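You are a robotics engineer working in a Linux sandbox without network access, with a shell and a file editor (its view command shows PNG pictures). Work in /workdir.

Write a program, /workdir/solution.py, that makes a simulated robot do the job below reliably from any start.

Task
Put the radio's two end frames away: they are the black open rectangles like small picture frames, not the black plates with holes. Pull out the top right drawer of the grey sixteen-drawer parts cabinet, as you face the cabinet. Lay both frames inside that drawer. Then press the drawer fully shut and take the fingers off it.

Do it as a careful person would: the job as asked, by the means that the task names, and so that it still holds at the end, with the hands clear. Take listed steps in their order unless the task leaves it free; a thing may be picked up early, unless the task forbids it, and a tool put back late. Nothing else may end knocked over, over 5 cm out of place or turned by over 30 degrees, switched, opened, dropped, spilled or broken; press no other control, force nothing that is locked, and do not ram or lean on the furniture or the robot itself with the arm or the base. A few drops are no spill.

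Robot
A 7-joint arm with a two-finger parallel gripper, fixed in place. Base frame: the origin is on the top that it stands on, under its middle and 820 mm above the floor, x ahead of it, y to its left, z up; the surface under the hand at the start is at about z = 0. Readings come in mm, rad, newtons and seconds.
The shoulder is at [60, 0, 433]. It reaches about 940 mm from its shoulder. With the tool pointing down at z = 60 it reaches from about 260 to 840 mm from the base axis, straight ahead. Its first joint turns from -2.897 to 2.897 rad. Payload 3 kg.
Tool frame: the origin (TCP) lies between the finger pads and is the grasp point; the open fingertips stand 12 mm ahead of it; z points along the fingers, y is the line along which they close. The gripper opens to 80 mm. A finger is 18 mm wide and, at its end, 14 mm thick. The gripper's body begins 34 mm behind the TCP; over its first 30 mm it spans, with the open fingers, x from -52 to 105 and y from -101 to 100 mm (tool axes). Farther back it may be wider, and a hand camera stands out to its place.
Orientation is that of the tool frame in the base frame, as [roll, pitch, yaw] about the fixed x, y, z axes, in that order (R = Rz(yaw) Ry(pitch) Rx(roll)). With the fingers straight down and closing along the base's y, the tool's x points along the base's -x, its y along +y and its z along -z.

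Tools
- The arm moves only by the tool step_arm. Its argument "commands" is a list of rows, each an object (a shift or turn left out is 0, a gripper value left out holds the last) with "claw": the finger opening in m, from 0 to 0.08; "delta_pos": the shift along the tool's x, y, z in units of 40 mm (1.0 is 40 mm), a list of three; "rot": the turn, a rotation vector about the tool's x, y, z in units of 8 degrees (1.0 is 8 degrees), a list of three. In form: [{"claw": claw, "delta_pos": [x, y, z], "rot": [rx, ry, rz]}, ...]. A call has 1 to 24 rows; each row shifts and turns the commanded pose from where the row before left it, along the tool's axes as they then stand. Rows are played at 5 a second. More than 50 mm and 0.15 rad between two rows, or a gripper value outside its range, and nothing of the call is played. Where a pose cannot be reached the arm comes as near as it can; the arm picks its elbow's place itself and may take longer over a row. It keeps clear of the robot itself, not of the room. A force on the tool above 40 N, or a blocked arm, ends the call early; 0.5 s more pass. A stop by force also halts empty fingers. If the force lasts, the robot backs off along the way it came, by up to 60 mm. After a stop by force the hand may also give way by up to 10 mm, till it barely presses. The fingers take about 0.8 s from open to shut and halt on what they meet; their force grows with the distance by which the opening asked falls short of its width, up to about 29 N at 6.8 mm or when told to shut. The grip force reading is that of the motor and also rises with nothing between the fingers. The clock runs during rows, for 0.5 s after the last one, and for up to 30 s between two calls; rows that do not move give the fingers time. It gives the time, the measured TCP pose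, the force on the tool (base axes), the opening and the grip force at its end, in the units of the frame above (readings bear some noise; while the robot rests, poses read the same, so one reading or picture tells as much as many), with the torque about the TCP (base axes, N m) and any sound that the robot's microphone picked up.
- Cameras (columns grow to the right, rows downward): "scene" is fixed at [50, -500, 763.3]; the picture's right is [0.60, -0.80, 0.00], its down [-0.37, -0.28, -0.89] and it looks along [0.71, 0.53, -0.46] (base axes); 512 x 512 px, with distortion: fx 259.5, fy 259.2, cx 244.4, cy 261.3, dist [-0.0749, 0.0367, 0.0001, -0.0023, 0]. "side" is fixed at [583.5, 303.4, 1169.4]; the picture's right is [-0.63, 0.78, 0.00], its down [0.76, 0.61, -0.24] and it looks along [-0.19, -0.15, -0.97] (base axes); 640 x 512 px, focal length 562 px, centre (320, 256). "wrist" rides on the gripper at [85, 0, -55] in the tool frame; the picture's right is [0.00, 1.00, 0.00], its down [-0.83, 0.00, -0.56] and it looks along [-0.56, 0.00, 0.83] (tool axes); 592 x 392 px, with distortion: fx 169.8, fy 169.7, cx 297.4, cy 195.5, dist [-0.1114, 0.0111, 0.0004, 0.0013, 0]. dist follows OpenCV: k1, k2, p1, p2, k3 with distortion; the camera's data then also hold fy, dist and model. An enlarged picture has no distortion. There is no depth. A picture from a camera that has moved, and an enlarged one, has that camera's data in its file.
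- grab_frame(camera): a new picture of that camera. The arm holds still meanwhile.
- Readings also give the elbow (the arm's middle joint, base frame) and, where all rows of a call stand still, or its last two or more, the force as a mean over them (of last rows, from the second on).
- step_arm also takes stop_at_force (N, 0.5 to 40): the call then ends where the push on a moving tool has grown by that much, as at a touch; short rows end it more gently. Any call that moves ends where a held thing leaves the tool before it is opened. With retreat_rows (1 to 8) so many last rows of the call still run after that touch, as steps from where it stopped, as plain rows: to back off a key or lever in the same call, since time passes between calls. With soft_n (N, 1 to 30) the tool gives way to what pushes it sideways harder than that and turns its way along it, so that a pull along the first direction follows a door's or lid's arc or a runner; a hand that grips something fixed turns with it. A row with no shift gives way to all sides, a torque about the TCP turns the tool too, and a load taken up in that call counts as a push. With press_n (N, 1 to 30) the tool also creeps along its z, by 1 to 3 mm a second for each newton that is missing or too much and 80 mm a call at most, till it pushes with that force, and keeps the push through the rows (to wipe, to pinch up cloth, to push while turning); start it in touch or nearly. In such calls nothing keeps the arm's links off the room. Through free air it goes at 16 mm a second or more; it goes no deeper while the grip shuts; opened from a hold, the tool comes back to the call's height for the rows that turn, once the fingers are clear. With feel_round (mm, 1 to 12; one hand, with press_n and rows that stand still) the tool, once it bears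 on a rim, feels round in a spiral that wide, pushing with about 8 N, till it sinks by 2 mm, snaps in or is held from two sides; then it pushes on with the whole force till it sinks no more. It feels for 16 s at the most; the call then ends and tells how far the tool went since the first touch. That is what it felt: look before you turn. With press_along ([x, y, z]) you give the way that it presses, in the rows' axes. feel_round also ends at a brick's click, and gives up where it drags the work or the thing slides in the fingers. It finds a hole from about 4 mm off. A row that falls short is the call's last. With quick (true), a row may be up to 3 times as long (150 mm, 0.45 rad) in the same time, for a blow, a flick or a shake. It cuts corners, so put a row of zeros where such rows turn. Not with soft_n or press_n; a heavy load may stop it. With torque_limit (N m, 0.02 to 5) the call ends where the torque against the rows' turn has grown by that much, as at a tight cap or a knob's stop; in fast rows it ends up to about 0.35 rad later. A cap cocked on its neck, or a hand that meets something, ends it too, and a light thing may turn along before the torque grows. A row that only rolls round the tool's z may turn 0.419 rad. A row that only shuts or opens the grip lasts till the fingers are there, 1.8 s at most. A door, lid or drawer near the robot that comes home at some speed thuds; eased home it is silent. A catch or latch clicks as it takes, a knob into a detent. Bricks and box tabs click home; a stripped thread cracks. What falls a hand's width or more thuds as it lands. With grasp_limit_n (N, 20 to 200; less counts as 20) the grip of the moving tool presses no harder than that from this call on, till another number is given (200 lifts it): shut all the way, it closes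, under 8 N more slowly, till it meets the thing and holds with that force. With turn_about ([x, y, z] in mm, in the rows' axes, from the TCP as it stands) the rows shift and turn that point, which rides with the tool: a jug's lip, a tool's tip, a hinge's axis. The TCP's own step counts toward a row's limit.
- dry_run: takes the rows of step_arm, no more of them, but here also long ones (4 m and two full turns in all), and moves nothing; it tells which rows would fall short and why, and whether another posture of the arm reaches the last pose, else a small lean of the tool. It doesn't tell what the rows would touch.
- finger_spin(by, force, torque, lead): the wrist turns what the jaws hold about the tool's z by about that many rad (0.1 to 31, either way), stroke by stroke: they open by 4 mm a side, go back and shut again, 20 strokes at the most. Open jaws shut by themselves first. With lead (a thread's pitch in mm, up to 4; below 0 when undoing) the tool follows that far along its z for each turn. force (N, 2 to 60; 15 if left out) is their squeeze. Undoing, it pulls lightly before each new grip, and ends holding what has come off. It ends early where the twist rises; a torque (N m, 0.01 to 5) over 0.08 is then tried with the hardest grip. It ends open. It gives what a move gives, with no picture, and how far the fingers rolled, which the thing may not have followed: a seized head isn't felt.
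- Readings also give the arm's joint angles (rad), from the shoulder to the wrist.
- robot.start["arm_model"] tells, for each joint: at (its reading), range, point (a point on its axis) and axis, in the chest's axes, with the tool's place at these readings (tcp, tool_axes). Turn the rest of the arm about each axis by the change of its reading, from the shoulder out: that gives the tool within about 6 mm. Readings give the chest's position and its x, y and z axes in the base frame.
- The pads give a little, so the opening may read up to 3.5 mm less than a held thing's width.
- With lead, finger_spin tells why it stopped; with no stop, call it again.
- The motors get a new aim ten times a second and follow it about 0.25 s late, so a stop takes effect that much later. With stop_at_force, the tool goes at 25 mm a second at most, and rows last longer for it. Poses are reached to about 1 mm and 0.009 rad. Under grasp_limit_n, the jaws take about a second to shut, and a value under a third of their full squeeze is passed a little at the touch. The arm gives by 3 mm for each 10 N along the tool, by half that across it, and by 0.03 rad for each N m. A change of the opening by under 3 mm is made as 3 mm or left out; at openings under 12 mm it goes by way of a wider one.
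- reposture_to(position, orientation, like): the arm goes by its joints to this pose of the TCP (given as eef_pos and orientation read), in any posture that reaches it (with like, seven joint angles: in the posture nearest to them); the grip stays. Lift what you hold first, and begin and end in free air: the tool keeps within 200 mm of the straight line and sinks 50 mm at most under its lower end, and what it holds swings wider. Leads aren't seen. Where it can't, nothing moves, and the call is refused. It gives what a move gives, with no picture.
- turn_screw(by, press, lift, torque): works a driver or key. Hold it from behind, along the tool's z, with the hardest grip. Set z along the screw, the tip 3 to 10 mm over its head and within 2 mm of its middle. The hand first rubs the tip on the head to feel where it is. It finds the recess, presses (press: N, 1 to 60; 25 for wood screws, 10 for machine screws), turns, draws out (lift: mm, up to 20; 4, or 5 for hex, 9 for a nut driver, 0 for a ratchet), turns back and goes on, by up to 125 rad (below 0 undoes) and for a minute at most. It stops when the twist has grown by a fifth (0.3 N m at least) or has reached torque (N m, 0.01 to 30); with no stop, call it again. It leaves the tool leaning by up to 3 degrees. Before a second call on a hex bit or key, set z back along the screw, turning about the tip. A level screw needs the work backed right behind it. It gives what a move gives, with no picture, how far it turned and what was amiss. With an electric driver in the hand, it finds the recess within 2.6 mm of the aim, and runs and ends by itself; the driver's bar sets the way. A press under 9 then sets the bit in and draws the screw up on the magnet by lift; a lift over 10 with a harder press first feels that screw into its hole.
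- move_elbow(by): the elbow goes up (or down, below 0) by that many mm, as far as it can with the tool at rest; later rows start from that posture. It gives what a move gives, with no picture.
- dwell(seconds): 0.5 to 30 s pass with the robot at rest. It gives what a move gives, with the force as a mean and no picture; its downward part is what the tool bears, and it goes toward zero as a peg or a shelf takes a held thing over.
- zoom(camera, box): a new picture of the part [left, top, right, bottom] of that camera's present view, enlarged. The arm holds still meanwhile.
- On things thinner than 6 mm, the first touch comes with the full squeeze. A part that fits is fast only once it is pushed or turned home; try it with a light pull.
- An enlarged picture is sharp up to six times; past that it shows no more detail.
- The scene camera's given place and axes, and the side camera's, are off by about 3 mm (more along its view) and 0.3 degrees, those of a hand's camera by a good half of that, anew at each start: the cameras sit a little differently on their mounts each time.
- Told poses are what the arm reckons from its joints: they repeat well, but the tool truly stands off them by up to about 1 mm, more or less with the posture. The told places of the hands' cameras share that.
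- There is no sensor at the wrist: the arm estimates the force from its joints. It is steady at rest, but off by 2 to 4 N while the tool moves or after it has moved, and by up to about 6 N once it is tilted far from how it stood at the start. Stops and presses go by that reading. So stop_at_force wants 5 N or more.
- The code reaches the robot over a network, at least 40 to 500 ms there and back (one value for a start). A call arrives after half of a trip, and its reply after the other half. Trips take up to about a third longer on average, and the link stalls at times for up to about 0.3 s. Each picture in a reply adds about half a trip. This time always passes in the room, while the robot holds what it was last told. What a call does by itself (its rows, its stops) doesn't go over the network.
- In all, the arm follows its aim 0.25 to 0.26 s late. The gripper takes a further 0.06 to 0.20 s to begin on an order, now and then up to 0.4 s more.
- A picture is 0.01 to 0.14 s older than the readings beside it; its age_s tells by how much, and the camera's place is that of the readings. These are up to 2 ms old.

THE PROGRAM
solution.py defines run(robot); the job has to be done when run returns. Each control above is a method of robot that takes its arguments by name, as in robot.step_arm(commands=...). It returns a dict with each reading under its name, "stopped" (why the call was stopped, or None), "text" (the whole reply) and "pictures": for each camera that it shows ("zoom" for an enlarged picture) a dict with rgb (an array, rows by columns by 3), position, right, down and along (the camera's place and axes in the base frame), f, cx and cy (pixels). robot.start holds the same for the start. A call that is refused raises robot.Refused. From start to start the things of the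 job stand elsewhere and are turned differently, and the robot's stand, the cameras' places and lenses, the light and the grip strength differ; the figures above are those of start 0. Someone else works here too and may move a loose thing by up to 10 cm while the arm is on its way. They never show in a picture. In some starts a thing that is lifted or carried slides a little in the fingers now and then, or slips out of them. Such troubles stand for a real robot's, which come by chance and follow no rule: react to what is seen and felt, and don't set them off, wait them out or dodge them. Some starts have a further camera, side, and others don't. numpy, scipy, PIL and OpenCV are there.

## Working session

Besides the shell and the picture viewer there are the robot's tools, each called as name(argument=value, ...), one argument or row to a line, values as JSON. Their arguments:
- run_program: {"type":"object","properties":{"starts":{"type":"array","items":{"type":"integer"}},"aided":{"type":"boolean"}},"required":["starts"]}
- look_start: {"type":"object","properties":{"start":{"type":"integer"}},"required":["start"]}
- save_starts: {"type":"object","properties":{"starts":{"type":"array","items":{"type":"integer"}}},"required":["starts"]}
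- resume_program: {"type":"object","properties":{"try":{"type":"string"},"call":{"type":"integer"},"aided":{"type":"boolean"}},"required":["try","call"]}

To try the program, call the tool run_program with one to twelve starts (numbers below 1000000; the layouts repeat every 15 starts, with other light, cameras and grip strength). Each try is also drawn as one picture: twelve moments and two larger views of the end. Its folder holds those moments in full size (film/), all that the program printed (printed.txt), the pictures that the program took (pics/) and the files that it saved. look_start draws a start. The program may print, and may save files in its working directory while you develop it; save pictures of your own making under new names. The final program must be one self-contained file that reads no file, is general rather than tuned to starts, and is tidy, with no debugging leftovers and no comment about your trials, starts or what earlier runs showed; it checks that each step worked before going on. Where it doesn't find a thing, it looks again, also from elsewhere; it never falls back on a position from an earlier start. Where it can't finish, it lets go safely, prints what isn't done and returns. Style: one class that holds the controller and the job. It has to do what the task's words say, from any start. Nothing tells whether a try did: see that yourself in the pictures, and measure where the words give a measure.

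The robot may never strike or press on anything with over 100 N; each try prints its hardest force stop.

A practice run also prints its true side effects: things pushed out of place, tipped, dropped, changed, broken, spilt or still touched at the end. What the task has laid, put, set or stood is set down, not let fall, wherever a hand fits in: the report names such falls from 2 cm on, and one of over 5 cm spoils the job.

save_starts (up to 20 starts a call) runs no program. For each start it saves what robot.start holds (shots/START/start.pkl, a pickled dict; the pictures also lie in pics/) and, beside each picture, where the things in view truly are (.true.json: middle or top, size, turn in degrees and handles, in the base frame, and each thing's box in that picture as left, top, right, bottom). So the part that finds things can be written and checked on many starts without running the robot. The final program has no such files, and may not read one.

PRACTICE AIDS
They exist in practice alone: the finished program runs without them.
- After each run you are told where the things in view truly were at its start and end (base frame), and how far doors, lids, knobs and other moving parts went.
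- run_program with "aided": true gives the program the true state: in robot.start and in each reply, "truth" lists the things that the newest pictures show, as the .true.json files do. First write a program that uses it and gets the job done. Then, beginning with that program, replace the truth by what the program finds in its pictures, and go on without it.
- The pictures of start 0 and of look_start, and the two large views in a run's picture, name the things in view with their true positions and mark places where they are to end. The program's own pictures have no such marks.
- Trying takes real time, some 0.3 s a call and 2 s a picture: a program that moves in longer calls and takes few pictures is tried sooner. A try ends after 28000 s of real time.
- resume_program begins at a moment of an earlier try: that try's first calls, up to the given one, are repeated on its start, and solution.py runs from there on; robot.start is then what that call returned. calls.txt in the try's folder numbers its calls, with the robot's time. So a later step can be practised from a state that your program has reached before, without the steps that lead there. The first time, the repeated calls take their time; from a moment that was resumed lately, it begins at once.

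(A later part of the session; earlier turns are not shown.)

View /workdir/dev/m_scene.png

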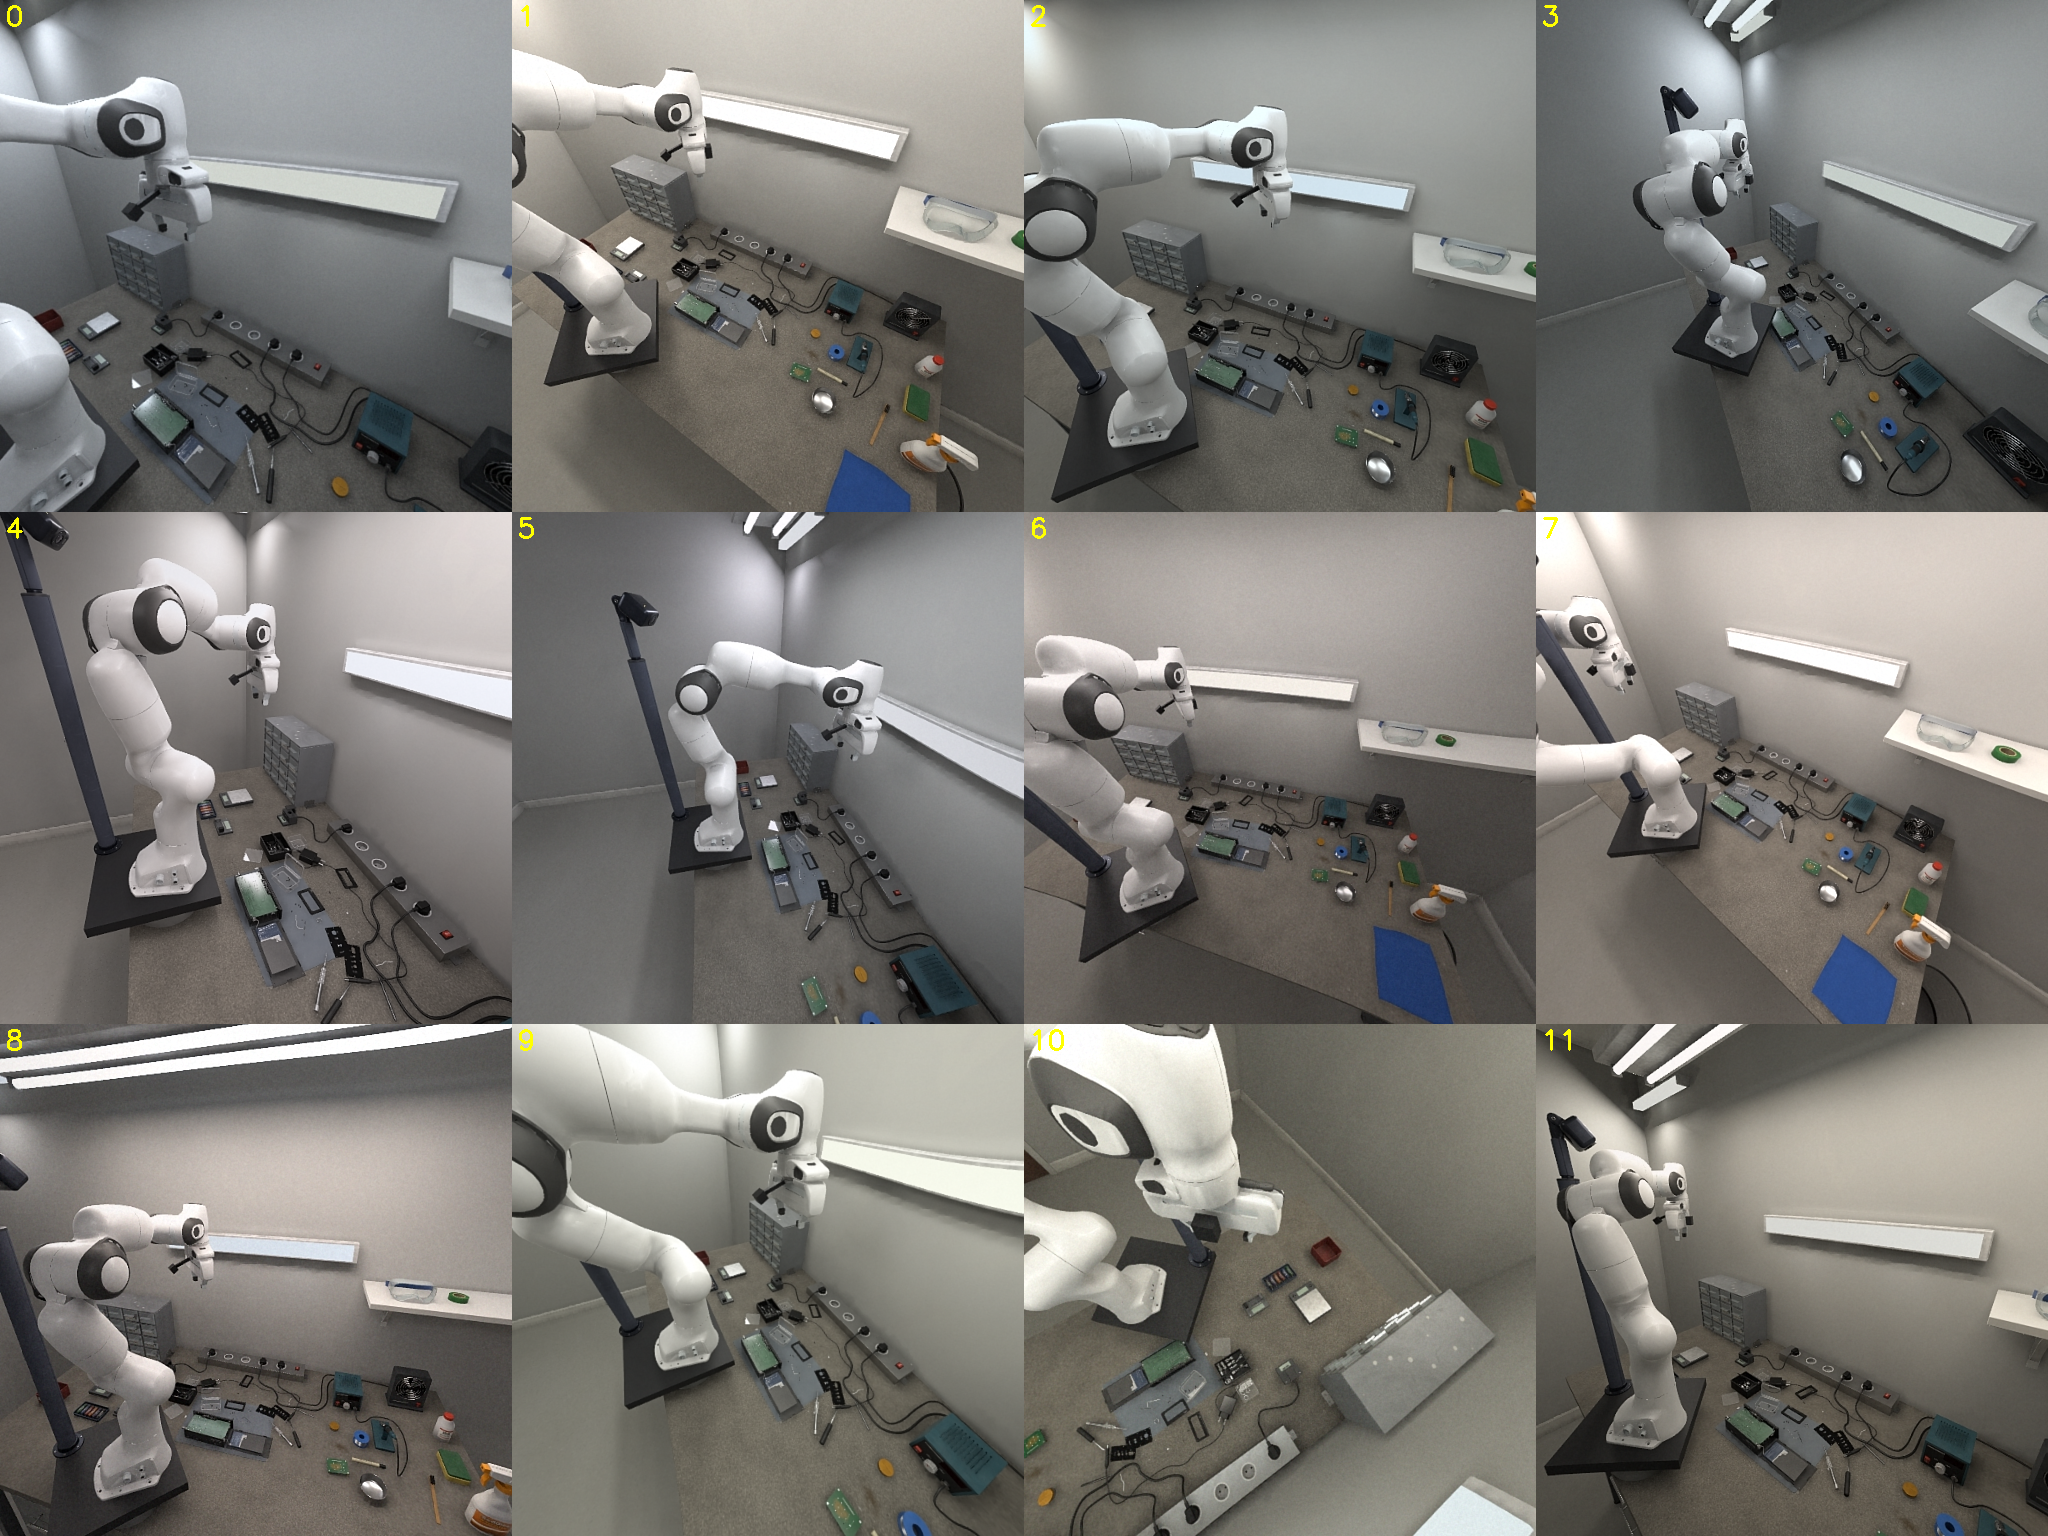

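View /workdir/dev/m_wrist.png

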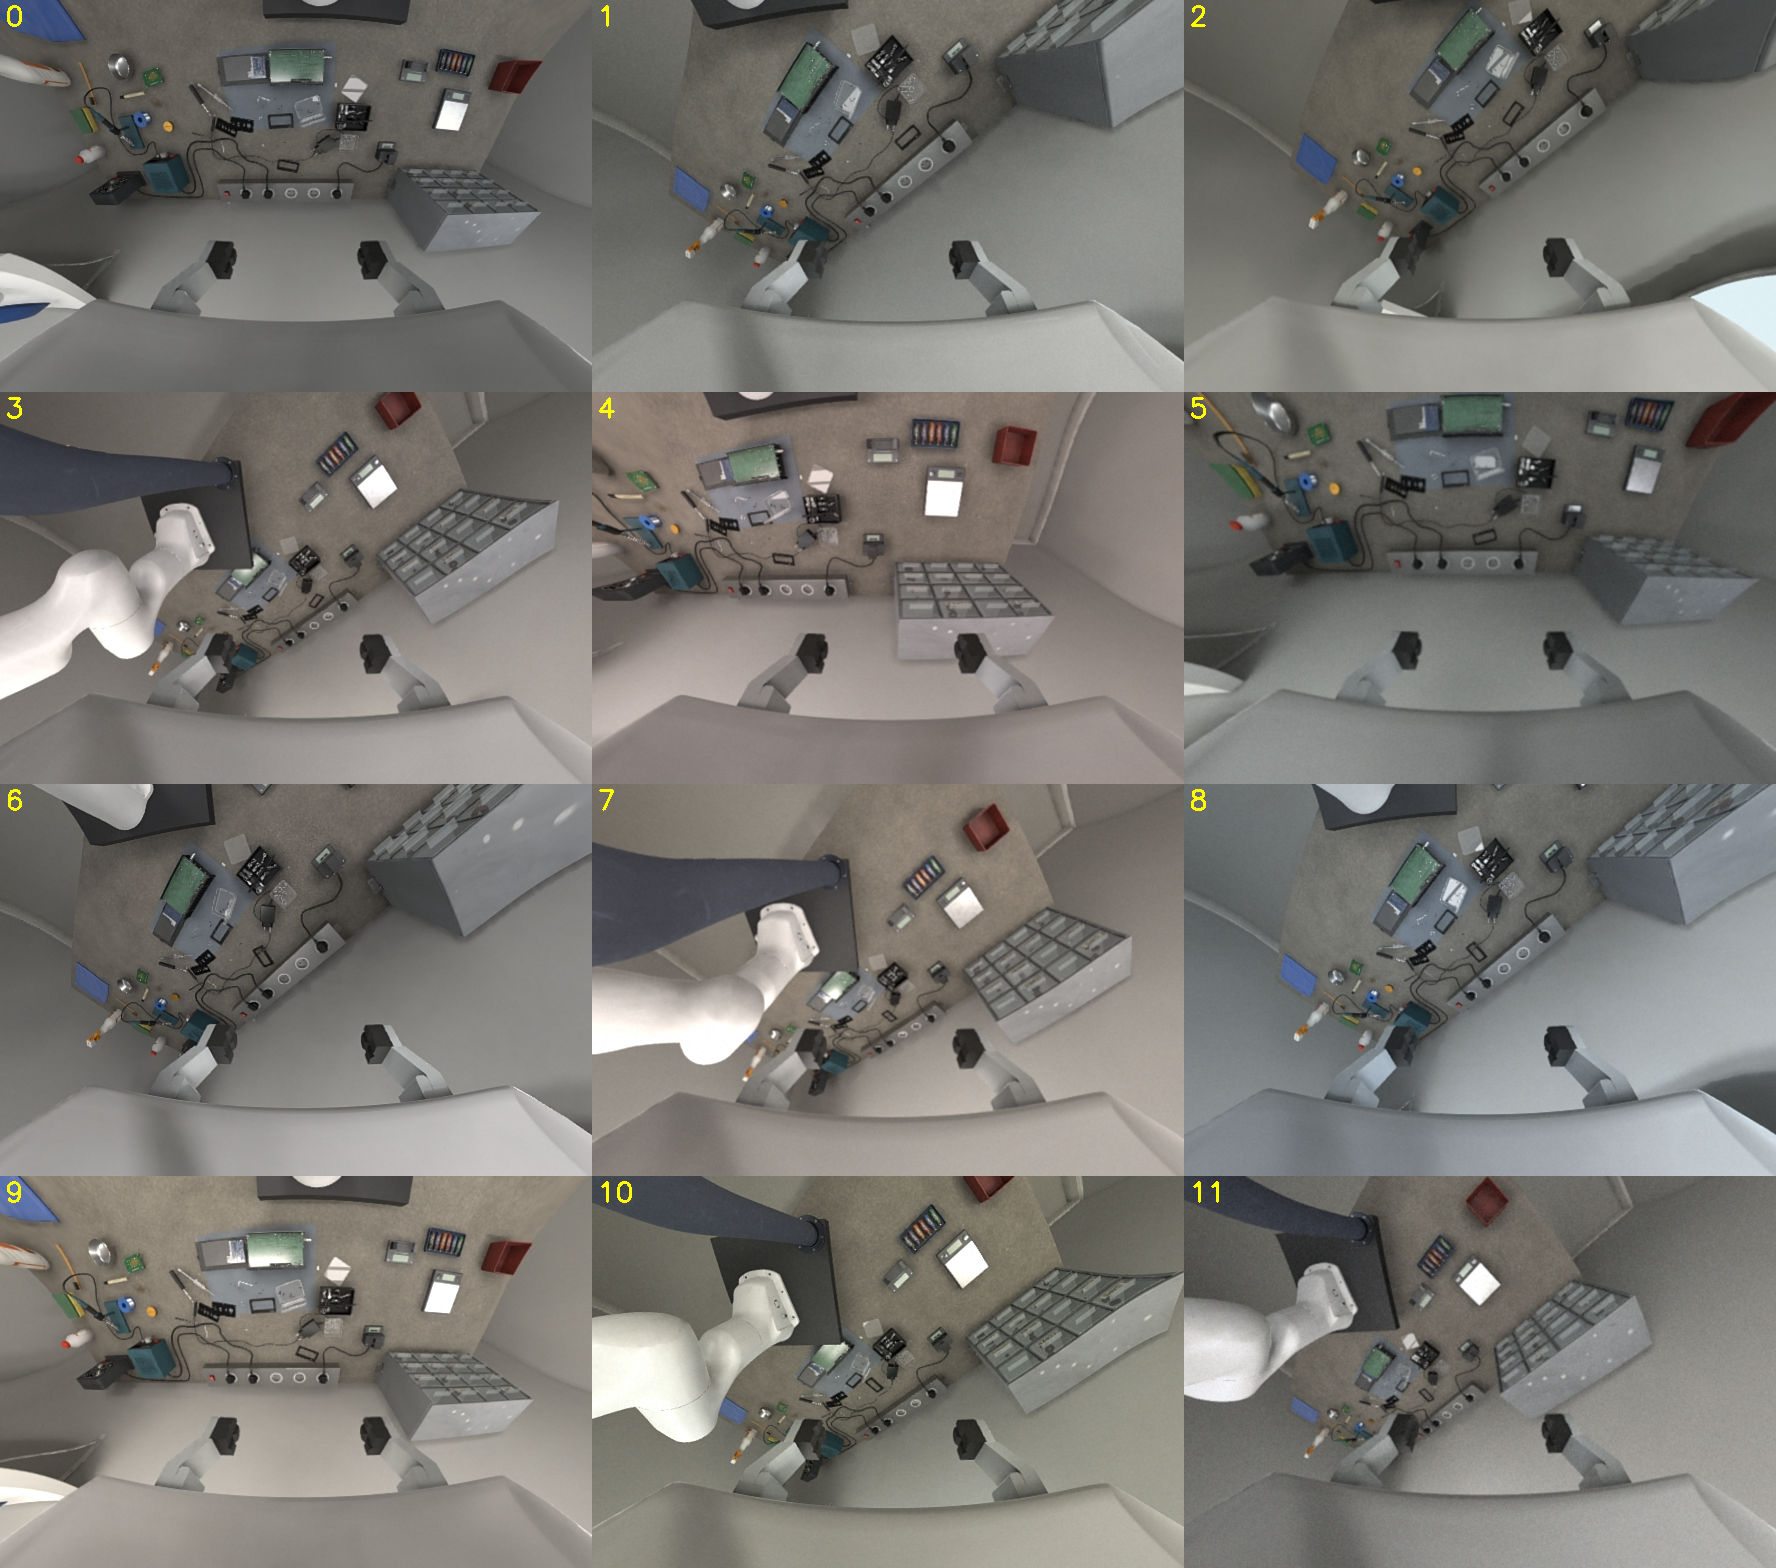

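View /workdir/dev/m_side.png

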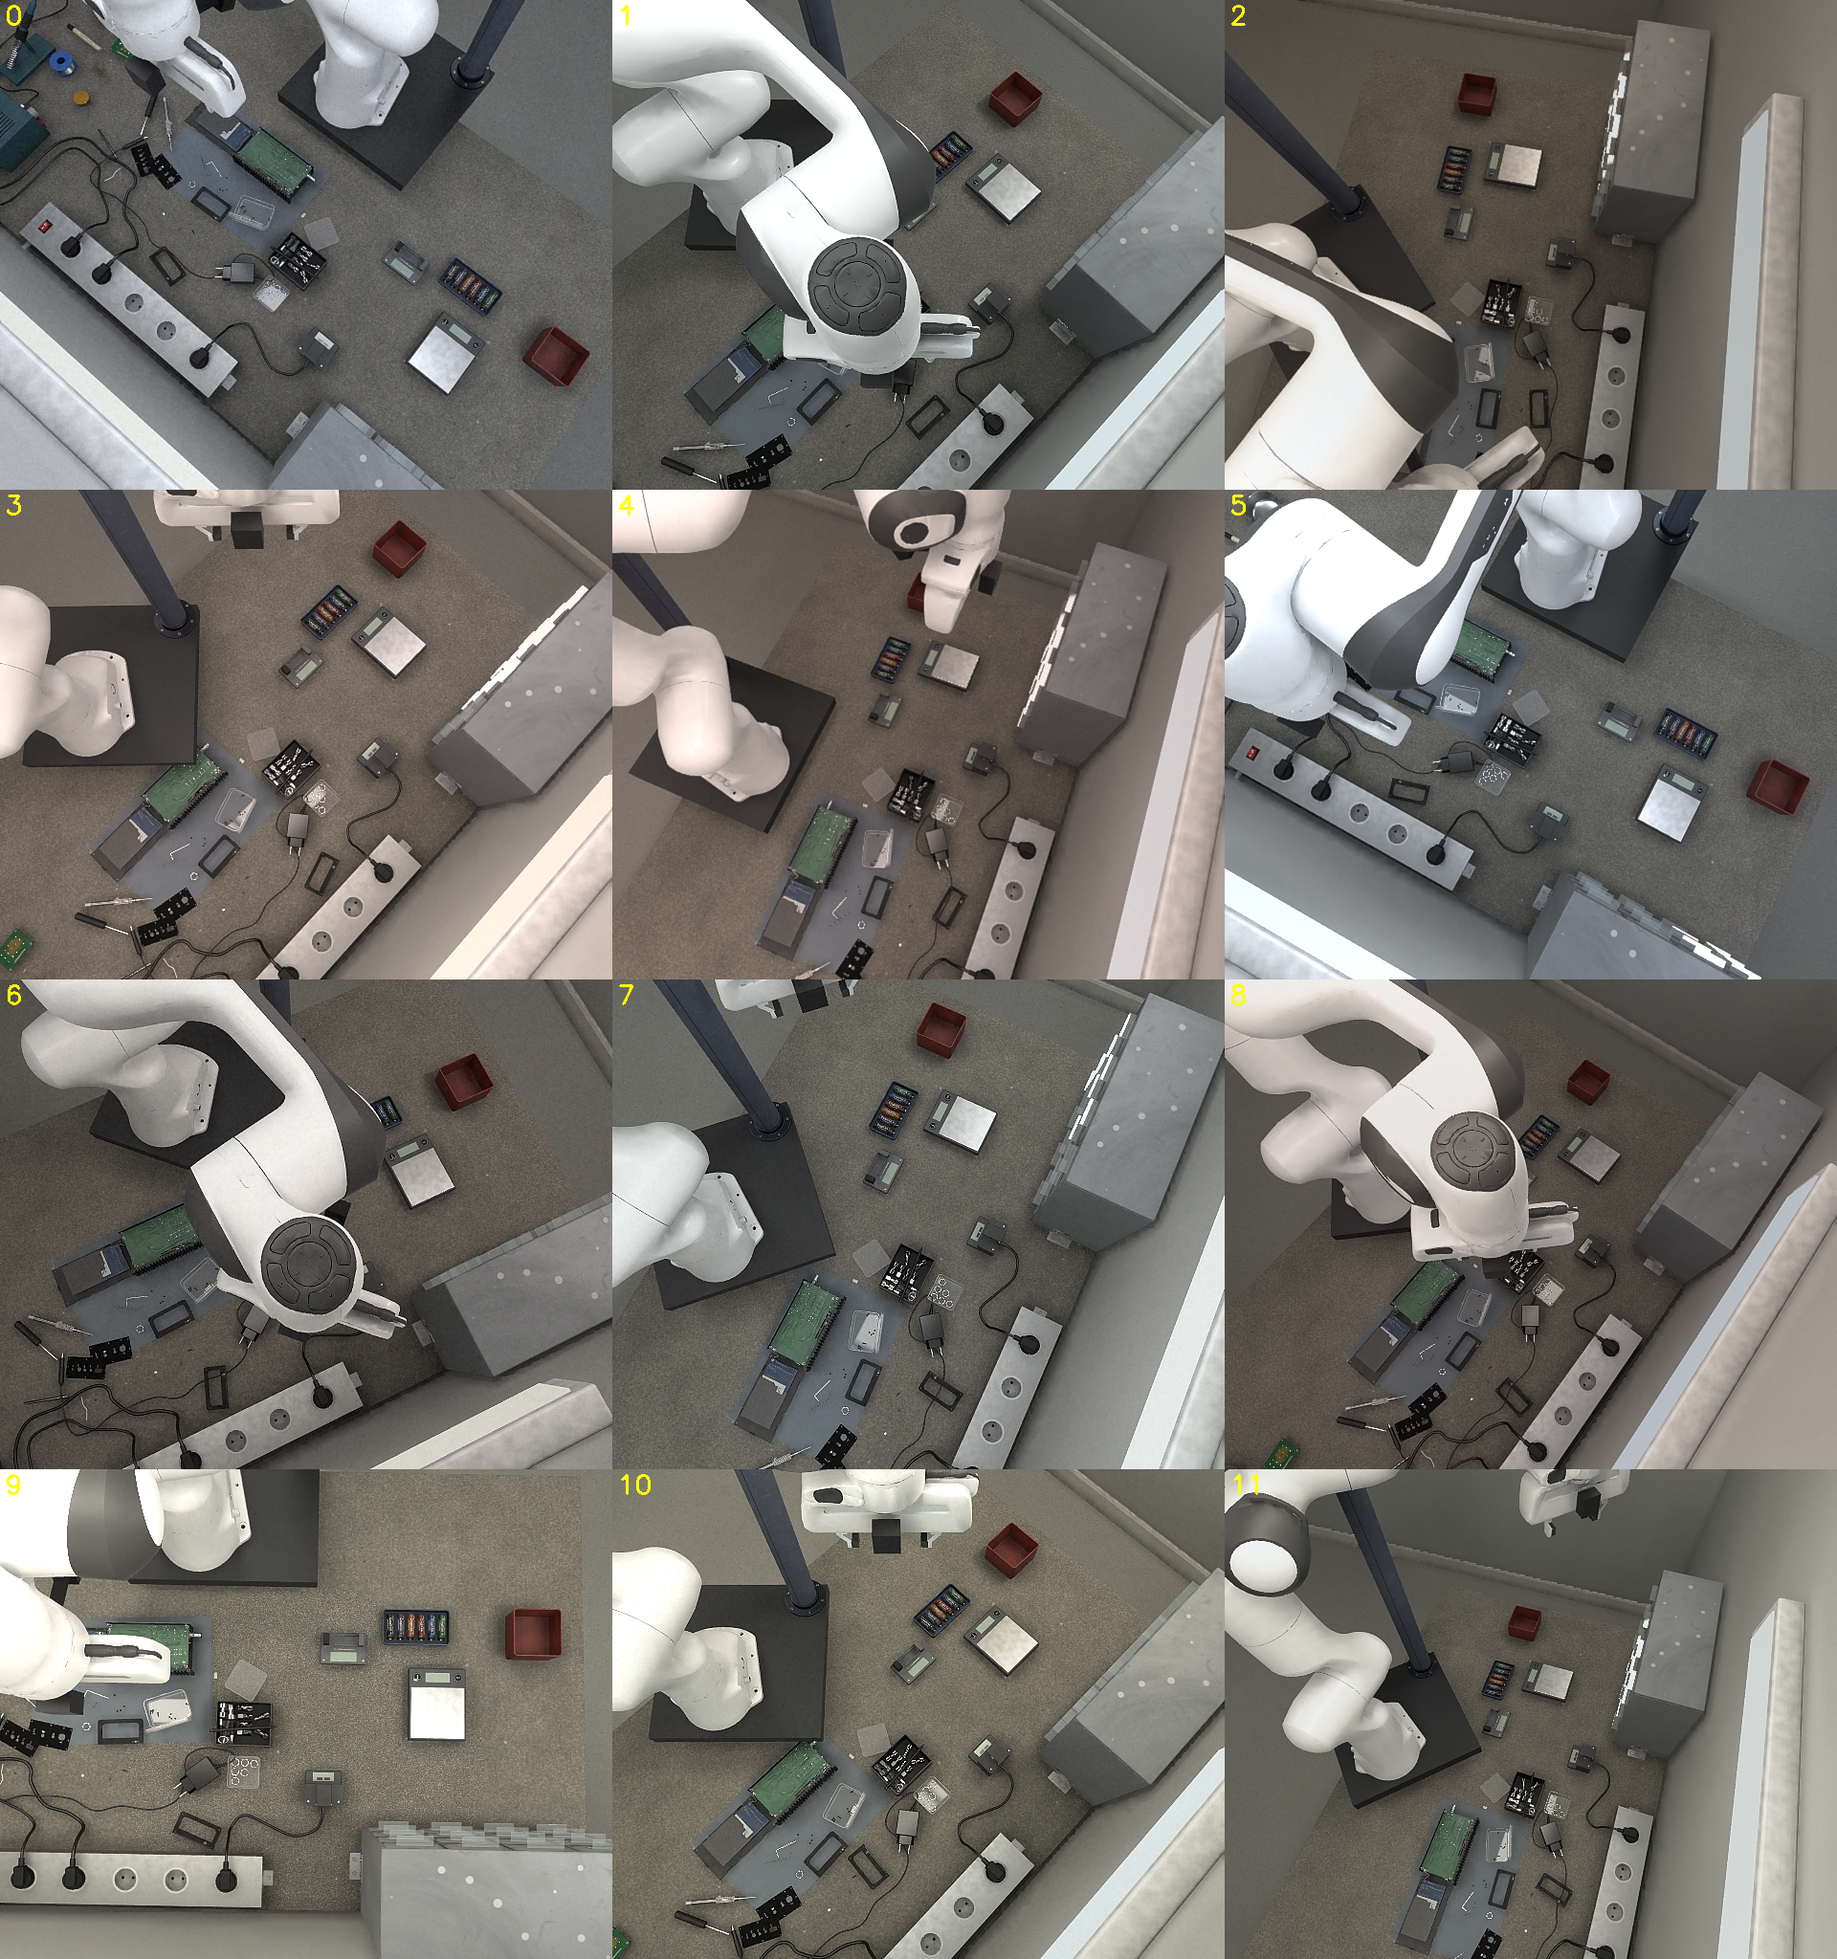

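```bash
cd /workdir; cat > dev/base.py <<'EOF'
import numpy as np, cv2, pickle
from scipy.spatial.transform import Rotation as Rot

def unit(v):
    v=np.asarray(v,float); return v/np.linalg.norm(v)
def tool(z, x):
    z=unit(z); x=unit(np.asarray(x,float)-z*np.dot(x,z)); return np.column_stack([x,np.cross(z,x),z])

class Arm:
    def __init__(s, robot):
        s.r=robot; s.take(robot.start); s.claw=0.08; s.n=0
    def take(s, o):
        s.o=o; s.p=np.array(o['eef_pos'],float); s.R=Rot.from_euler('xyz',o['orientation']).as_matrix(); return o
    def rows(s,p,R,step=40,ang=0.13,claw=None):
        p=np.asarray(p,float)
        rv=Rot.from_matrix(s.R.T@R).as_rotvec()
        n=int(max(1,np.ceil(np.linalg.norm(p-s.p)/step),np.ceil(np.linalg.norm(rv)/ang)))
        out=[]
        for i in range(n):
            Ri=s.R@Rot.from_rotvec(rv*i/n).as_matrix()
            row={'delta_pos':list(map(float,Ri.T@(p-s.p)/n/40)),'rot':list(map(float,np.degrees(rv/n)/8))}
            if claw is not None: row['claw']=claw
            out.append(row)
        return out
    def move(s,p,R=None,step=40,ang=0.13,claw=None,**k):
        R=s.R if R is None else R
        rows=s.rows(p,R,step,ang,claw)
        for i in range(0,len(rows),24):
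            o=s.take(s.r.step_arm(commands=rows[i:i+24],**k))
            if o['stopped']: break
        print('move',np.round(p,1),'->',s.p,'rot err',np.round(np.degrees(Rot.from_matrix(s.R.T@R).as_rotvec()),2),'F',o['contact_force'],'gap',o['finger_gap'],o['grip_force'],'q',o['joint angles'],'stop',o['stopped'],'t',o['time'])
        return o
    def grip(s,w,**k):
        o=s.take(s.r.step_arm(commands=[{'claw':w/1000}],**k)); print('grip',w,o['finger_gap'],o['grip_force'],o['contact_force'],o['stopped']); return o
    def zoom(s,box,cam='wrist'):
        return s.r.zoom(camera=cam,box=box)
    def save(s,name,o):
        pickle.dump(o,open(name+'.pkl','wb'))
EOF
cat > dev/exp1.py <<'EOF'
def run(robot):
    a=Arm(robot)
    print(robot.start.get('truth'))
    h=np.array([582,415,263.]); n=np.array([-1.,0,0])
    D=tool([0,0,-1],n)
    o=a.move([480,-90,250],D); print(o['text']); print(o.keys(), o['pictures'].keys())
    o=robot.grab_frame(camera='wrist'); print(o['text'])
    o=a.zoom([200,40,400,240]); print(o['text']); print({k:(v if k!='rgb' else v.shape) for k,v in o['pictures']['zoom'].items()})
    a.move([587,-86,120],D)
    o=a.zoom([230,60,370,200])
    a.move([450,200,400],D)
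    a.move([480,415,350],D)
    o=a.zoom([200,80,400,280])
    R=tool(np.array([np.sin(np.radians(50)),0,-np.cos(np.radians(50))]),[0,0,-1])
    a.move([480,415,260],R)
    o=a.zoom([200,80,400,280])
    a.move([530,350,270],R)
    o=a.zoom([280,100,480,300])
    o=a.zoom([300,380,460,512],'side')
    o=a.zoom([90,210,210,330],'scene')
EOF
cat dev/base.py dev/exp1.py > solution.py
```

```text
(no output)
```

run_program(
  starts=[0],
  aided=true,
)

```text
start 0: the program ran to its end; ended at 17 s after 14 calls; force stops 0; side effects: none; picture: runs/002_start0/film.png
truly, at the start (base frame, mm): top right parts cabinet drawer middle [665.0, 415.0, 248.0], slid to 0.0 (shut 0.0, open 125.0); end frame middle [418.0, -106.0, 4.0], turned -87.0 degrees; end frame middle [587.0, -86.0, 4.0], turned 77.0 degrees
truly, at the end (base frame, mm): top right parts cabinet drawer middle [665.0, 415.0, 248.0], slid to 0.0 (shut 0.0, open 125.0); end frame middle [418.0, -106.0, 4.0], turned -87.0 degrees; top right parts cabinet drawer inside top [667.0, 415.0, 231.0], turned -90.0 degrees; end frame middle [587.0, -86.0, 4.0], turned 77.0 degrees; quartz crystal middle [609.0, 401.0, 160.0], turned -94.0 degrees; red toroid core middle [610.0, 503.0, 235.0], turned -77.0 degrees; second right parts cabinet drawer middle [665.0, 415.0, 175.0], slid to 0.0 (shut 0.0, open 125.0); hexagon coax adapter middle [611.0, 411.0, 91.0], turned -102.0 degrees; spare control knob middle [611.0, 512.0, 165.0], turned -98.0 degrees; top third parts cabinet drawer middle [665.0, 512.0, 248.0], slid to 0.0 (shut 0.0, open 125.0); charger's contact lid middle [529.0, 285.0, 67.0], turned to -0.0 degrees (shut 0.0, open 110.0); hexagon coax adapter middle [638.0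, 412.0, 91.0], turned -82.0 degrees; spare control knob middle [638.0, 514.0, 165.0], turned -94.0 degrees; third right parts cabinet drawer middle [665.0, 415.0, 102.0], slid to 0.0 (shut 0.0, open 125.0); second third parts cabinet drawer middle [665.0, 512.0, 175.0], slid to 0.0 (shut 0.0, open 125.0); hexagon coax adapter middle [666.0, 412.0, 91.0], turned -77.0 degrees
truly, parts that move: top right parts cabinet drawer slides from 0 (shut) to 125 (open) mm: 0 at the start, 0 to 0 on the way, 0 at the end; clear screw box lid turns from 0 (shut) to 175 (open) degrees: 95 at the start, 95 to 95 on the way, 95 at the end; charger's contact lid turns from 0 (shut) to 110 (open) degrees: -0 at the start, -0 to -0 on the way, -0 at the end; second right parts cabinet drawer slides from 0 (shut) to 125 (open) mm: 0 at the start, 0 to 0 on the way, 0 at the end; top third parts cabinet drawer slides from 0 (shut) to 125 (open) mm: 0 at the start, 0 to 0 on the way, 0 at the end; second third parts cabinet drawer slides from 0 (shut) to 125 (open) mm: 0 at the start, 0 to 0 on the way, 0 at the end; top second parts cabinet drawer slides from 0 (shut) to 125 (open) mm: 0 at the start, 0 to 0 on the way, 0 at the end; third right parts cabinet drawer slides from 0 (shut) to 125 (open) mm: 0 at the start, 0 to 0 on the way, 0 at the end
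[{'name': 'top right parts cabinet drawer', 'centre': [665.0, 415.0, 248.0], 'handles': [[582.0, 415.0, 263.0]], 'moves': 'slides', 'axis': [-1.0, 0.0, 0.0], 'now': 0.0, 'shut_open': [0.0, 125.0]}, {'name': 'end frame', 'centre': [418.0, -106.0, 4.0], 'size': [86.0, 48.0, 5.0], 'yaw': -87.0, 'tilt': 0, 'foot_top_z': [2.0, 7.0]}, {'name': 'end frame', 'centre': [587.0, -86.0, 4.0], 'size': [84.0, 44.0, 5.0], 'yaw': 77.0, 'tilt': 3, 'foot_top_z': [0.0, 8.0]}]
move [480 -90 250] -> [479.8 -90.3 250.3] rot err [ 0.09 -0.17  0.03] F [0.7, -1.8, 0.8] gap 80.2 0.0 q [0.04, -0.009, -0.251, 2.63, -0.002, 0.524, -0.209] stop None t 2.4
time: 2.4
eef_pos: [479.8, -90.3, 250.3]
orientation: [3.14, -0.003, -3.141]
contact_force: [0.7, -1.8, 0.8]
ft_torque: [0.16, 0.07, 0.0]
finger_gap: 80.2
grip_force: 0.0
joint angles: [0.04, -0.009, -0.251, 2.63, -0.002, 0.524, -0.209]
elbow: [137.9, -17.9, 750.1]
joints allow a turn about the tool's z of: [2.269, -3.316]
chest position: [-0.1, 0.1, 432.9]
chest axes: [[1.0, 0.0, 0.0], [0.0, 1.0, 0.0], [0.0, 0.0, 1.0]]
dict_keys(['stopped', 'text', 'time', 'eef_pos', 'orientation', 'contact_force', 'ft_torque', 'finger_gap', 'grip_force', 'joint angles', 'elbow', "joints allow a turn about the tool's z of", 'chest position', 'chest axes', 'truth', 'pictures']) dict_keys([])
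taken
1.70 times; it has an f, cx and cy of its own
{'position': array([394.1, -90.4, 305.6]), 'right': array([1.1e-03, 1.0e+00, 5.0e-04]), 'down': array([ 0.827 , -0.0012,  0.5622]), 'along': array([ 5.622e-01, -2.000e-04, -8.270e-01]), 'f': 288.2, 'cx': 291.5, 'cy': 313.0, 'age_s': 0.034, 'rgb': (393, 592, 3)}
move [587 -86 120] -> [587.5 -85.7 119.6] rot err [ 0.09 -0.17 -0.09] F [-0.5, -0.2, -1.6] gap 80.2 0.1 q [-0.003, 0.56, -0.134, 2.227, 0.201, 0.368, -0.304] stop None t 4.6
move [450 200 400] -> [447.4 201.  399.1] rot err [-0.21  0.4  -0.21] F [0.8, -0.7, -1.5] gap 80.2 0.1 q [0.44, -0.298, 0.04, 2.482, 0.005, 0.955, 0.476] stop None t 7.8
move [480 415 350] -> [479.7 414.3 349.5] rot err [ 0.09 -0.    0.32] F [1.4, -1.4, 0.0] gap 80.2 0.1 q [0.572, 0.215, 0.215, 2.016, -0.056, 0.916, 0.812] stop None t 10.4
move [480 415 260] -> [479.9 414.6 259.4] rot err [ 0.04 -0.38  0.06] F [0.4, -0.1, -0.8] gap 80.2 0.0 q [2.084, 0.888, -1.19, 2.388, -0.047, -0.044, 1.283] stop None t 14.8
move [530 350 270] -> [529.9 350.8 270.3] rot err [-0.25  0.19  0.2 ] F [-0.3, 0.1, -0.5] gap 80.2 0.0 q [1.932, 0.841, -1.206, 2.443, -0.098, -0.188, 1.19] stop None t 16.4
```

```bash
cd /workdir; ls runs runs/002_start0 runs/002_start0/pics; cat runs/002_start0/calls.txt
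```

```text
runs:
002_start0

runs/002_start0:
calls.txt
film
film.png
pics
printed.txt
solution.py

runs/002_start0/pics:
000_scene.json
000_scene.png
000_side.json
000_side.png
000_wrist.json
000_wrist.png
002_wrist.json
002_wrist.png
003_zoom.json
003_zoom.png
005_zoom.json
005_zoom.png
009_zoom.json
009_zoom.png
012_zoom.json
012_zoom.png
014_zoom.json
014_zoom.png
015_zoom.json
015_zoom.png
016_zoom.json
016_zoom.png
1 2.4 s step_arm
2 2.6 s grab_frame
3 2.9 s zoom
4 4.6 s step_arm
5 4.8 s zoom
6 7.8 s step_arm
7 10.4 s step_arm
8 10.6 s zoom
9 14.8 s step_arm
10 15.0 s zoom
11 16.4 s step_arm
12 16.5 s zoom
13 16.8 s zoom
14 17.1 s zoom
```

```bash
cd /workdir; cat > dev/mont.py <<'EOF'
import sys,cv2,numpy as np
out,n=sys.argv[1],int(sys.argv[2]); fs=sys.argv[3:]
ims=[cv2.imread(f) for f in fs]
H=max(i.shape[0] for i in ims); W=max(i.shape[1] for i in ims)
T=[]
for f,i in zip(fs,ims):
    t=np.zeros((H,W,3),np.uint8); t[:i.shape[0],:i.shape[1]]=i; cv2.putText(t,f[-32:],(3,14),0,0.45,(0,255,255),1); T.append(t)
while len(T)%n: T.append(np.zeros((H,W,3),np.uint8))
cv2.imwrite(out,np.vstack([np.hstack(T[k:k+n]) for k in range(0,len(T),n)]))
EOF
cd runs/002_start0/pics; python3 ../../../dev/mont.py ../../../dev/m.png 3 002_wrist.png 003_zoom.png 005_zoom.png 009_zoom.png 012_zoom.png 014_zoom.png 015_zoom.png 016_zoom.png; for f in *zoom.json; do echo $f; cat $f; echo; done
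```

```text
003_zoom.json
{"position": [394.1, -90.4, 305.6], "right": [0.0011, 1.0, 0.0005], "down": [0.827, -0.0012, 0.5622], "along": [0.5622, -0.0002, -0.827], "f": 288.2, "cx": 291.5, "cy": 313.0, "age_s": 0.034}
005_zoom.json
{"position": [501.9, -85.9, 175.4], "right": [0.0012, 1.0, 0.001], "down": [0.8276, -0.0016, 0.5613], "along": [0.5613, 0.0002, -0.8276], "f": 428.4, "cx": 289.2, "cy": 380.8, "age_s": 0.022}
009_zoom.json
{"position": [394.0, 413.6, 404.7], "right": [-0.0046, 1.0, 0.002], "down": [0.8268, 0.0026, 0.5623], "along": [0.5623, 0.0042, -0.8269], "f": 303.5, "cx": 291.2, "cy": 229.9, "age_s": 0.021}
012_zoom.json
{"position": [382.6, 414.5, 230.4], "right": [-0.0012, 1.0, -0.0005], "down": [0.1066, 0.0007, 0.9944], "along": [0.9944, 0.0012, -0.1066], "f": 303.5, "cx": 291.2, "cy": 229.9, "age_s": 0.019}
014_zoom.json
{"position": [432.7, 350.6, 240.5], "right": [0.0028, 1.0, -0.0055], "down": [0.0965, 0.0053, 0.9954], "along": [0.9954, -0.0033, -0.0965], "f": 268.2, "cx": 131.1, "cy": 186.8, "age_s": 0.018}
015_zoom.json
{"position": [583.5, 303.4, 1169.4], "right": [-0.626, 0.7798, 0.0], "down": [0.7568, 0.6076, -0.2411], "along": [-0.188, -0.1509, -0.9705], "f": 2178.2, "cx": 87.3, "cy": -481.0, "age_s": 0.029}
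016_zoom.json
{"position": [50.0, -500.0, 763.3], "right": [0.6006, -0.7995, 0.0], "down": [-0.3672, -0.2758, -0.8883], "along": [0.7102, 0.5336, -0.4592], "f": 1077.0, "cx": 654.8, "cy": 218.8, "age_s": 0.041}
```

View /workdir/dev/m.png

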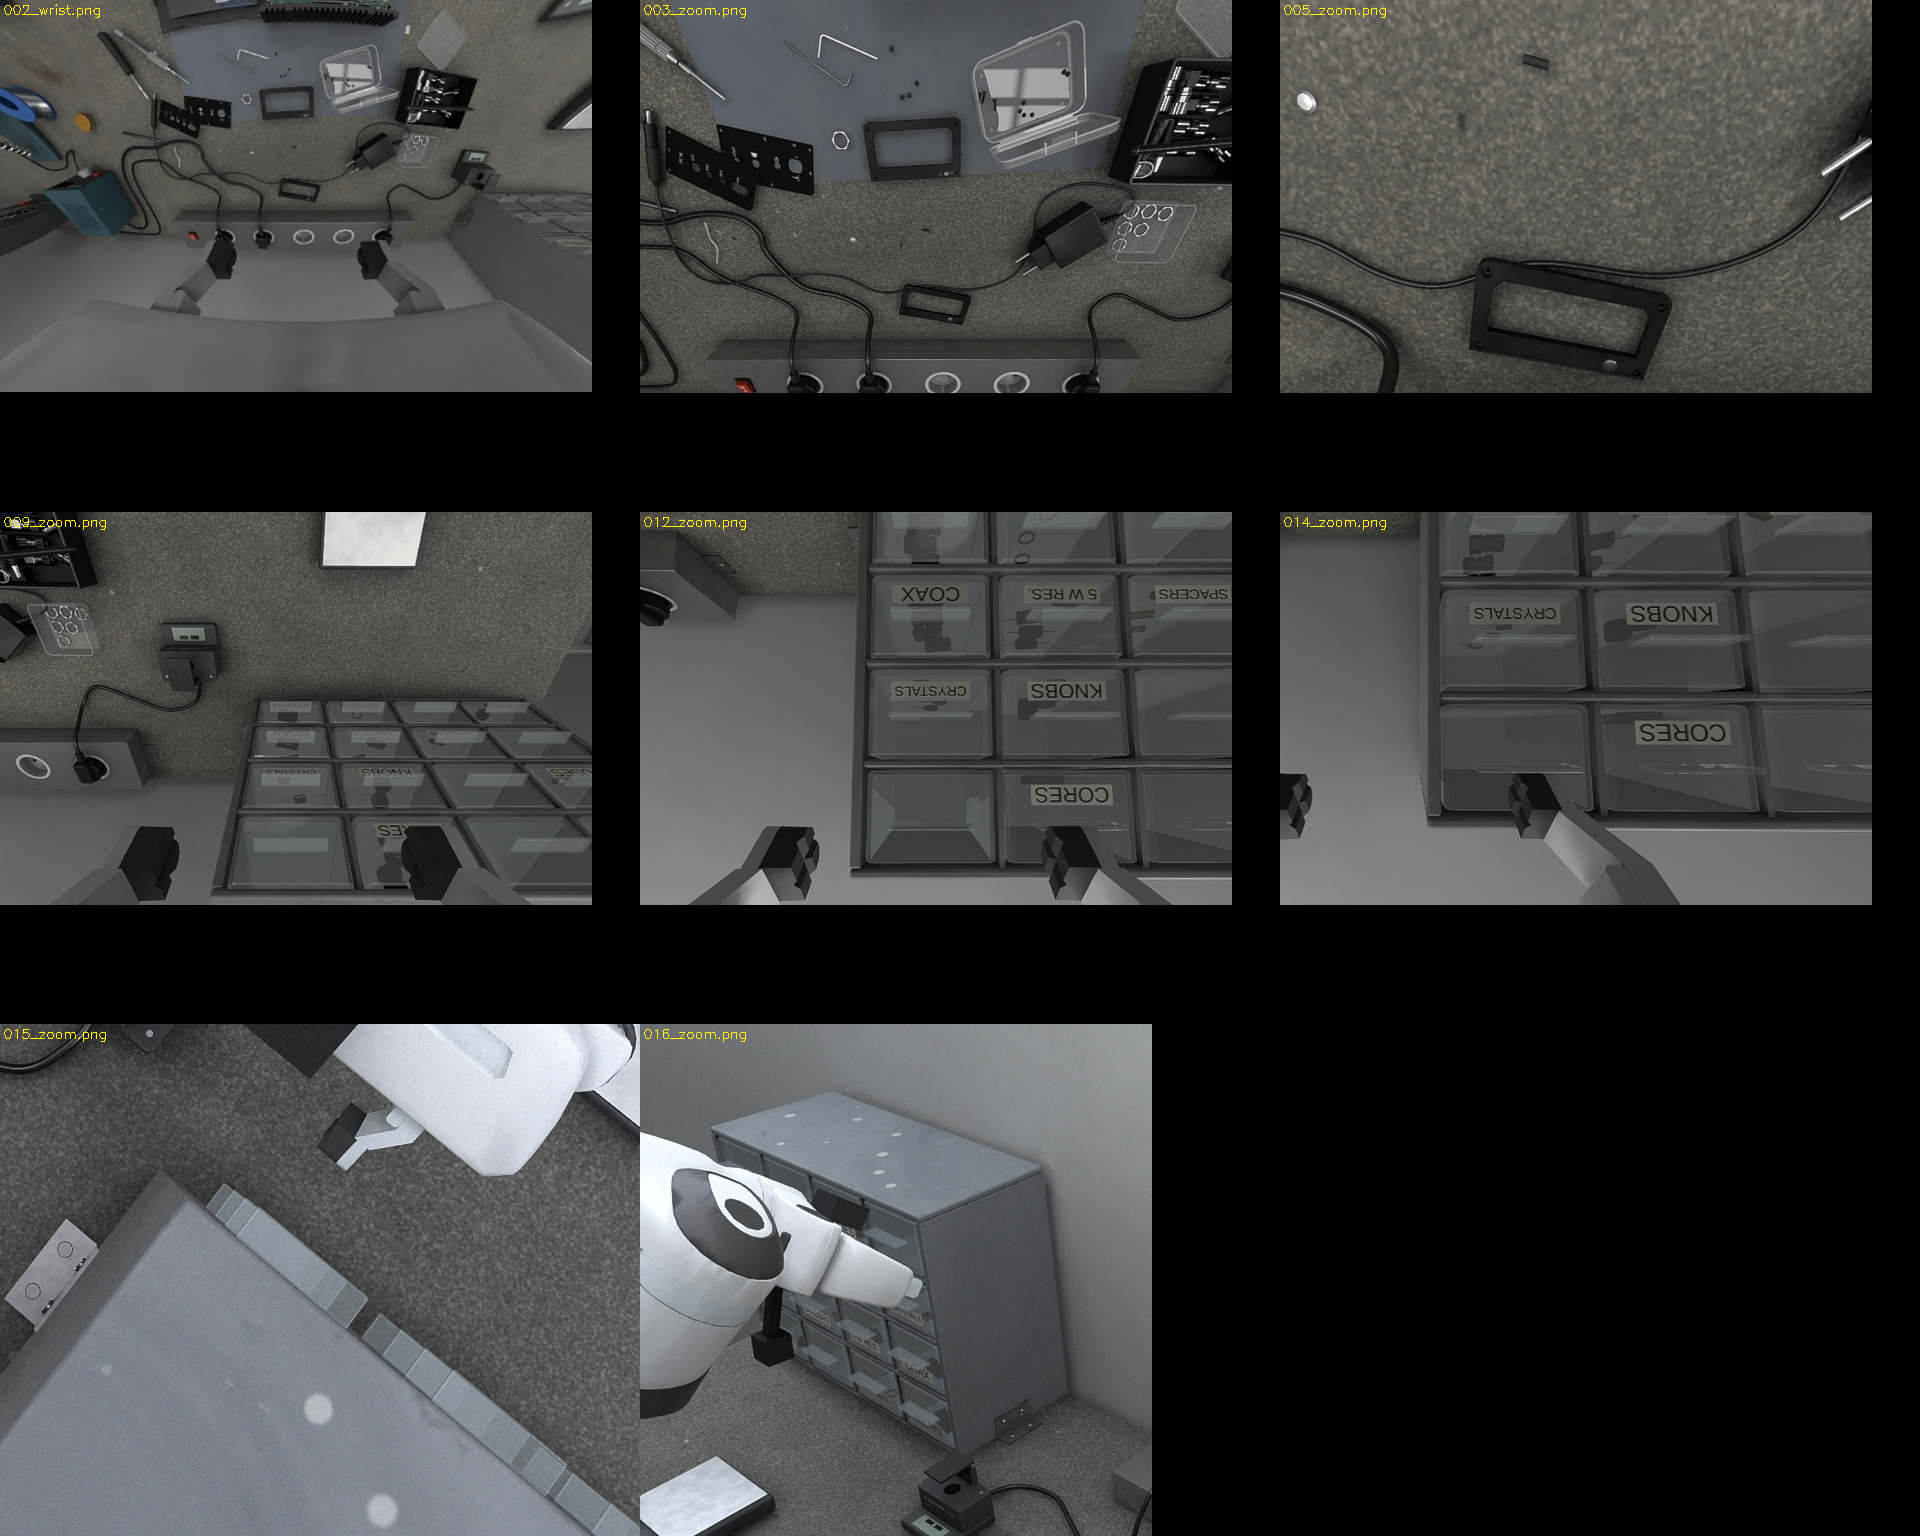

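```bash
cd /workdir; cat > dev/exp2.py <<'EOF'
def proj(pic,P):
    d=np.asarray(P,float)-pic['position']
    c=np.array([d@pic['right'],d@pic['down'],d@pic['along']]); x,y=c[0]/c[2],c[1]/c[2]
    if 'dist' in pic:
        k1,k2,p1,p2,_=pic['dist']; r=x*x+y*y; g=1+k1*r+k2*r*r; x,y=x*g,y*g
    return pic['cx']+pic['f']*x,pic['cy']+pic['f']*y
def run(robot):
    a=Arm(robot)
    sc=robot.start['pictures']['scene']
    def shot(name,half,dz=20):
        u,v=proj(sc,a.p+[0,0,dz])
        o=a.zoom([int(u-half),int(v-half),int(u+half),int(v+half)],'scene'); a.save(name,o)
    n=unit([-0.8,-0.6,0])
    p=np.array([290,-320,735.])
    a.move(p,tool([0,0,-1],n)); a.move(p,tool([0,0,-1],n))
    shot('front80',100,40)
    a.grip(12); shot('front12',50)
    a.save('w12',a.zoom([240,200,356,320]))
    a.move(p,tool([0,0,-1],[-0.6,0.8,0]));a.move(p,tool([0,0,-1],[-0.6,0.8,0]))
    shot('side12',100,40); shot('side12b',50)
    a.grip(0); 
    a.save('w0',a.zoom([240,200,356,320]))
EOF
cat dev/base.py dev/exp2.py > solution.py
```

```text
(no output)
```

run_program(
  starts=[0],
  aided=true,
)

```text
start 0: the program ran to its end; ended at 12 s after 12 calls; force stops 0; side effects: none; picture: runs/003_start0/film.png
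truly, at the start (base frame, mm): top right parts cabinet drawer middle [665.0, 415.0, 248.0], slid to 0.0 (shut 0.0, open 125.0); end frame middle [418.0, -106.0, 4.0], turned -87.0 degrees; end frame middle [587.0, -86.0, 4.0], turned 77.0 degrees
truly, at the end (base frame, mm): top right parts cabinet drawer middle [665.0, 415.0, 248.0], slid to 0.0 (shut 0.0, open 125.0); end frame middle [418.0, -106.0, 4.0], turned -87.0 degrees; end frame middle [587.0, -86.0, 4.0], turned 77.0 degrees
truly, parts that move: top right parts cabinet drawer slides from 0 (shut) to 125 (open) mm: 0 at the start, 0 to 0 on the way, 0 at the end
move [ 290. -320.  735.] -> [ 290.6 -320.   735.4] rot err [ 0.21 -0.12  0.23] F [0.4, -1.3, 0.4] gap 80.2 0.0 q [0.131, -0.555, -0.663, 1.646, -0.354, 1.932, -1.23] stop None t 2.6
move [ 290. -320.  735.] -> [ 290.4 -320.3  734.9] rot err [-0.32  0.29  0.12] F [-0.5, -0.2, 0.2] gap 80.2 0.1 q [0.127, -0.565, -0.66, 1.656, -0.354, 1.922, -1.225] stop None t 3.5
grip 12 12.2 0.0 [0.0, 0.5, -0.9] None
move [ 290. -320.  735.] -> [ 289.8 -320.4  734.7] rot err [ 0.03  0.17 -0.13] F [0.4, -0.7, -1.0] gap 12.2 0.0 q [-0.253, -0.449, -0.463, 1.669, -0.206, 1.871, 0.194] stop None t 9.0
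move [ 290. -320.  735.] -> [ 290.  -319.3  735.3] rot err [-0.03 -0.4   0.04] F [0.3, -1.7, -1.5] gap 12.2 0.0 q [-0.251, -0.443, -0.466, 1.66, -0.202, 1.883, 0.188] stop None t 10.0
grip 0 0.0 21.3 [0.4, -1.5, -1.7] None
```

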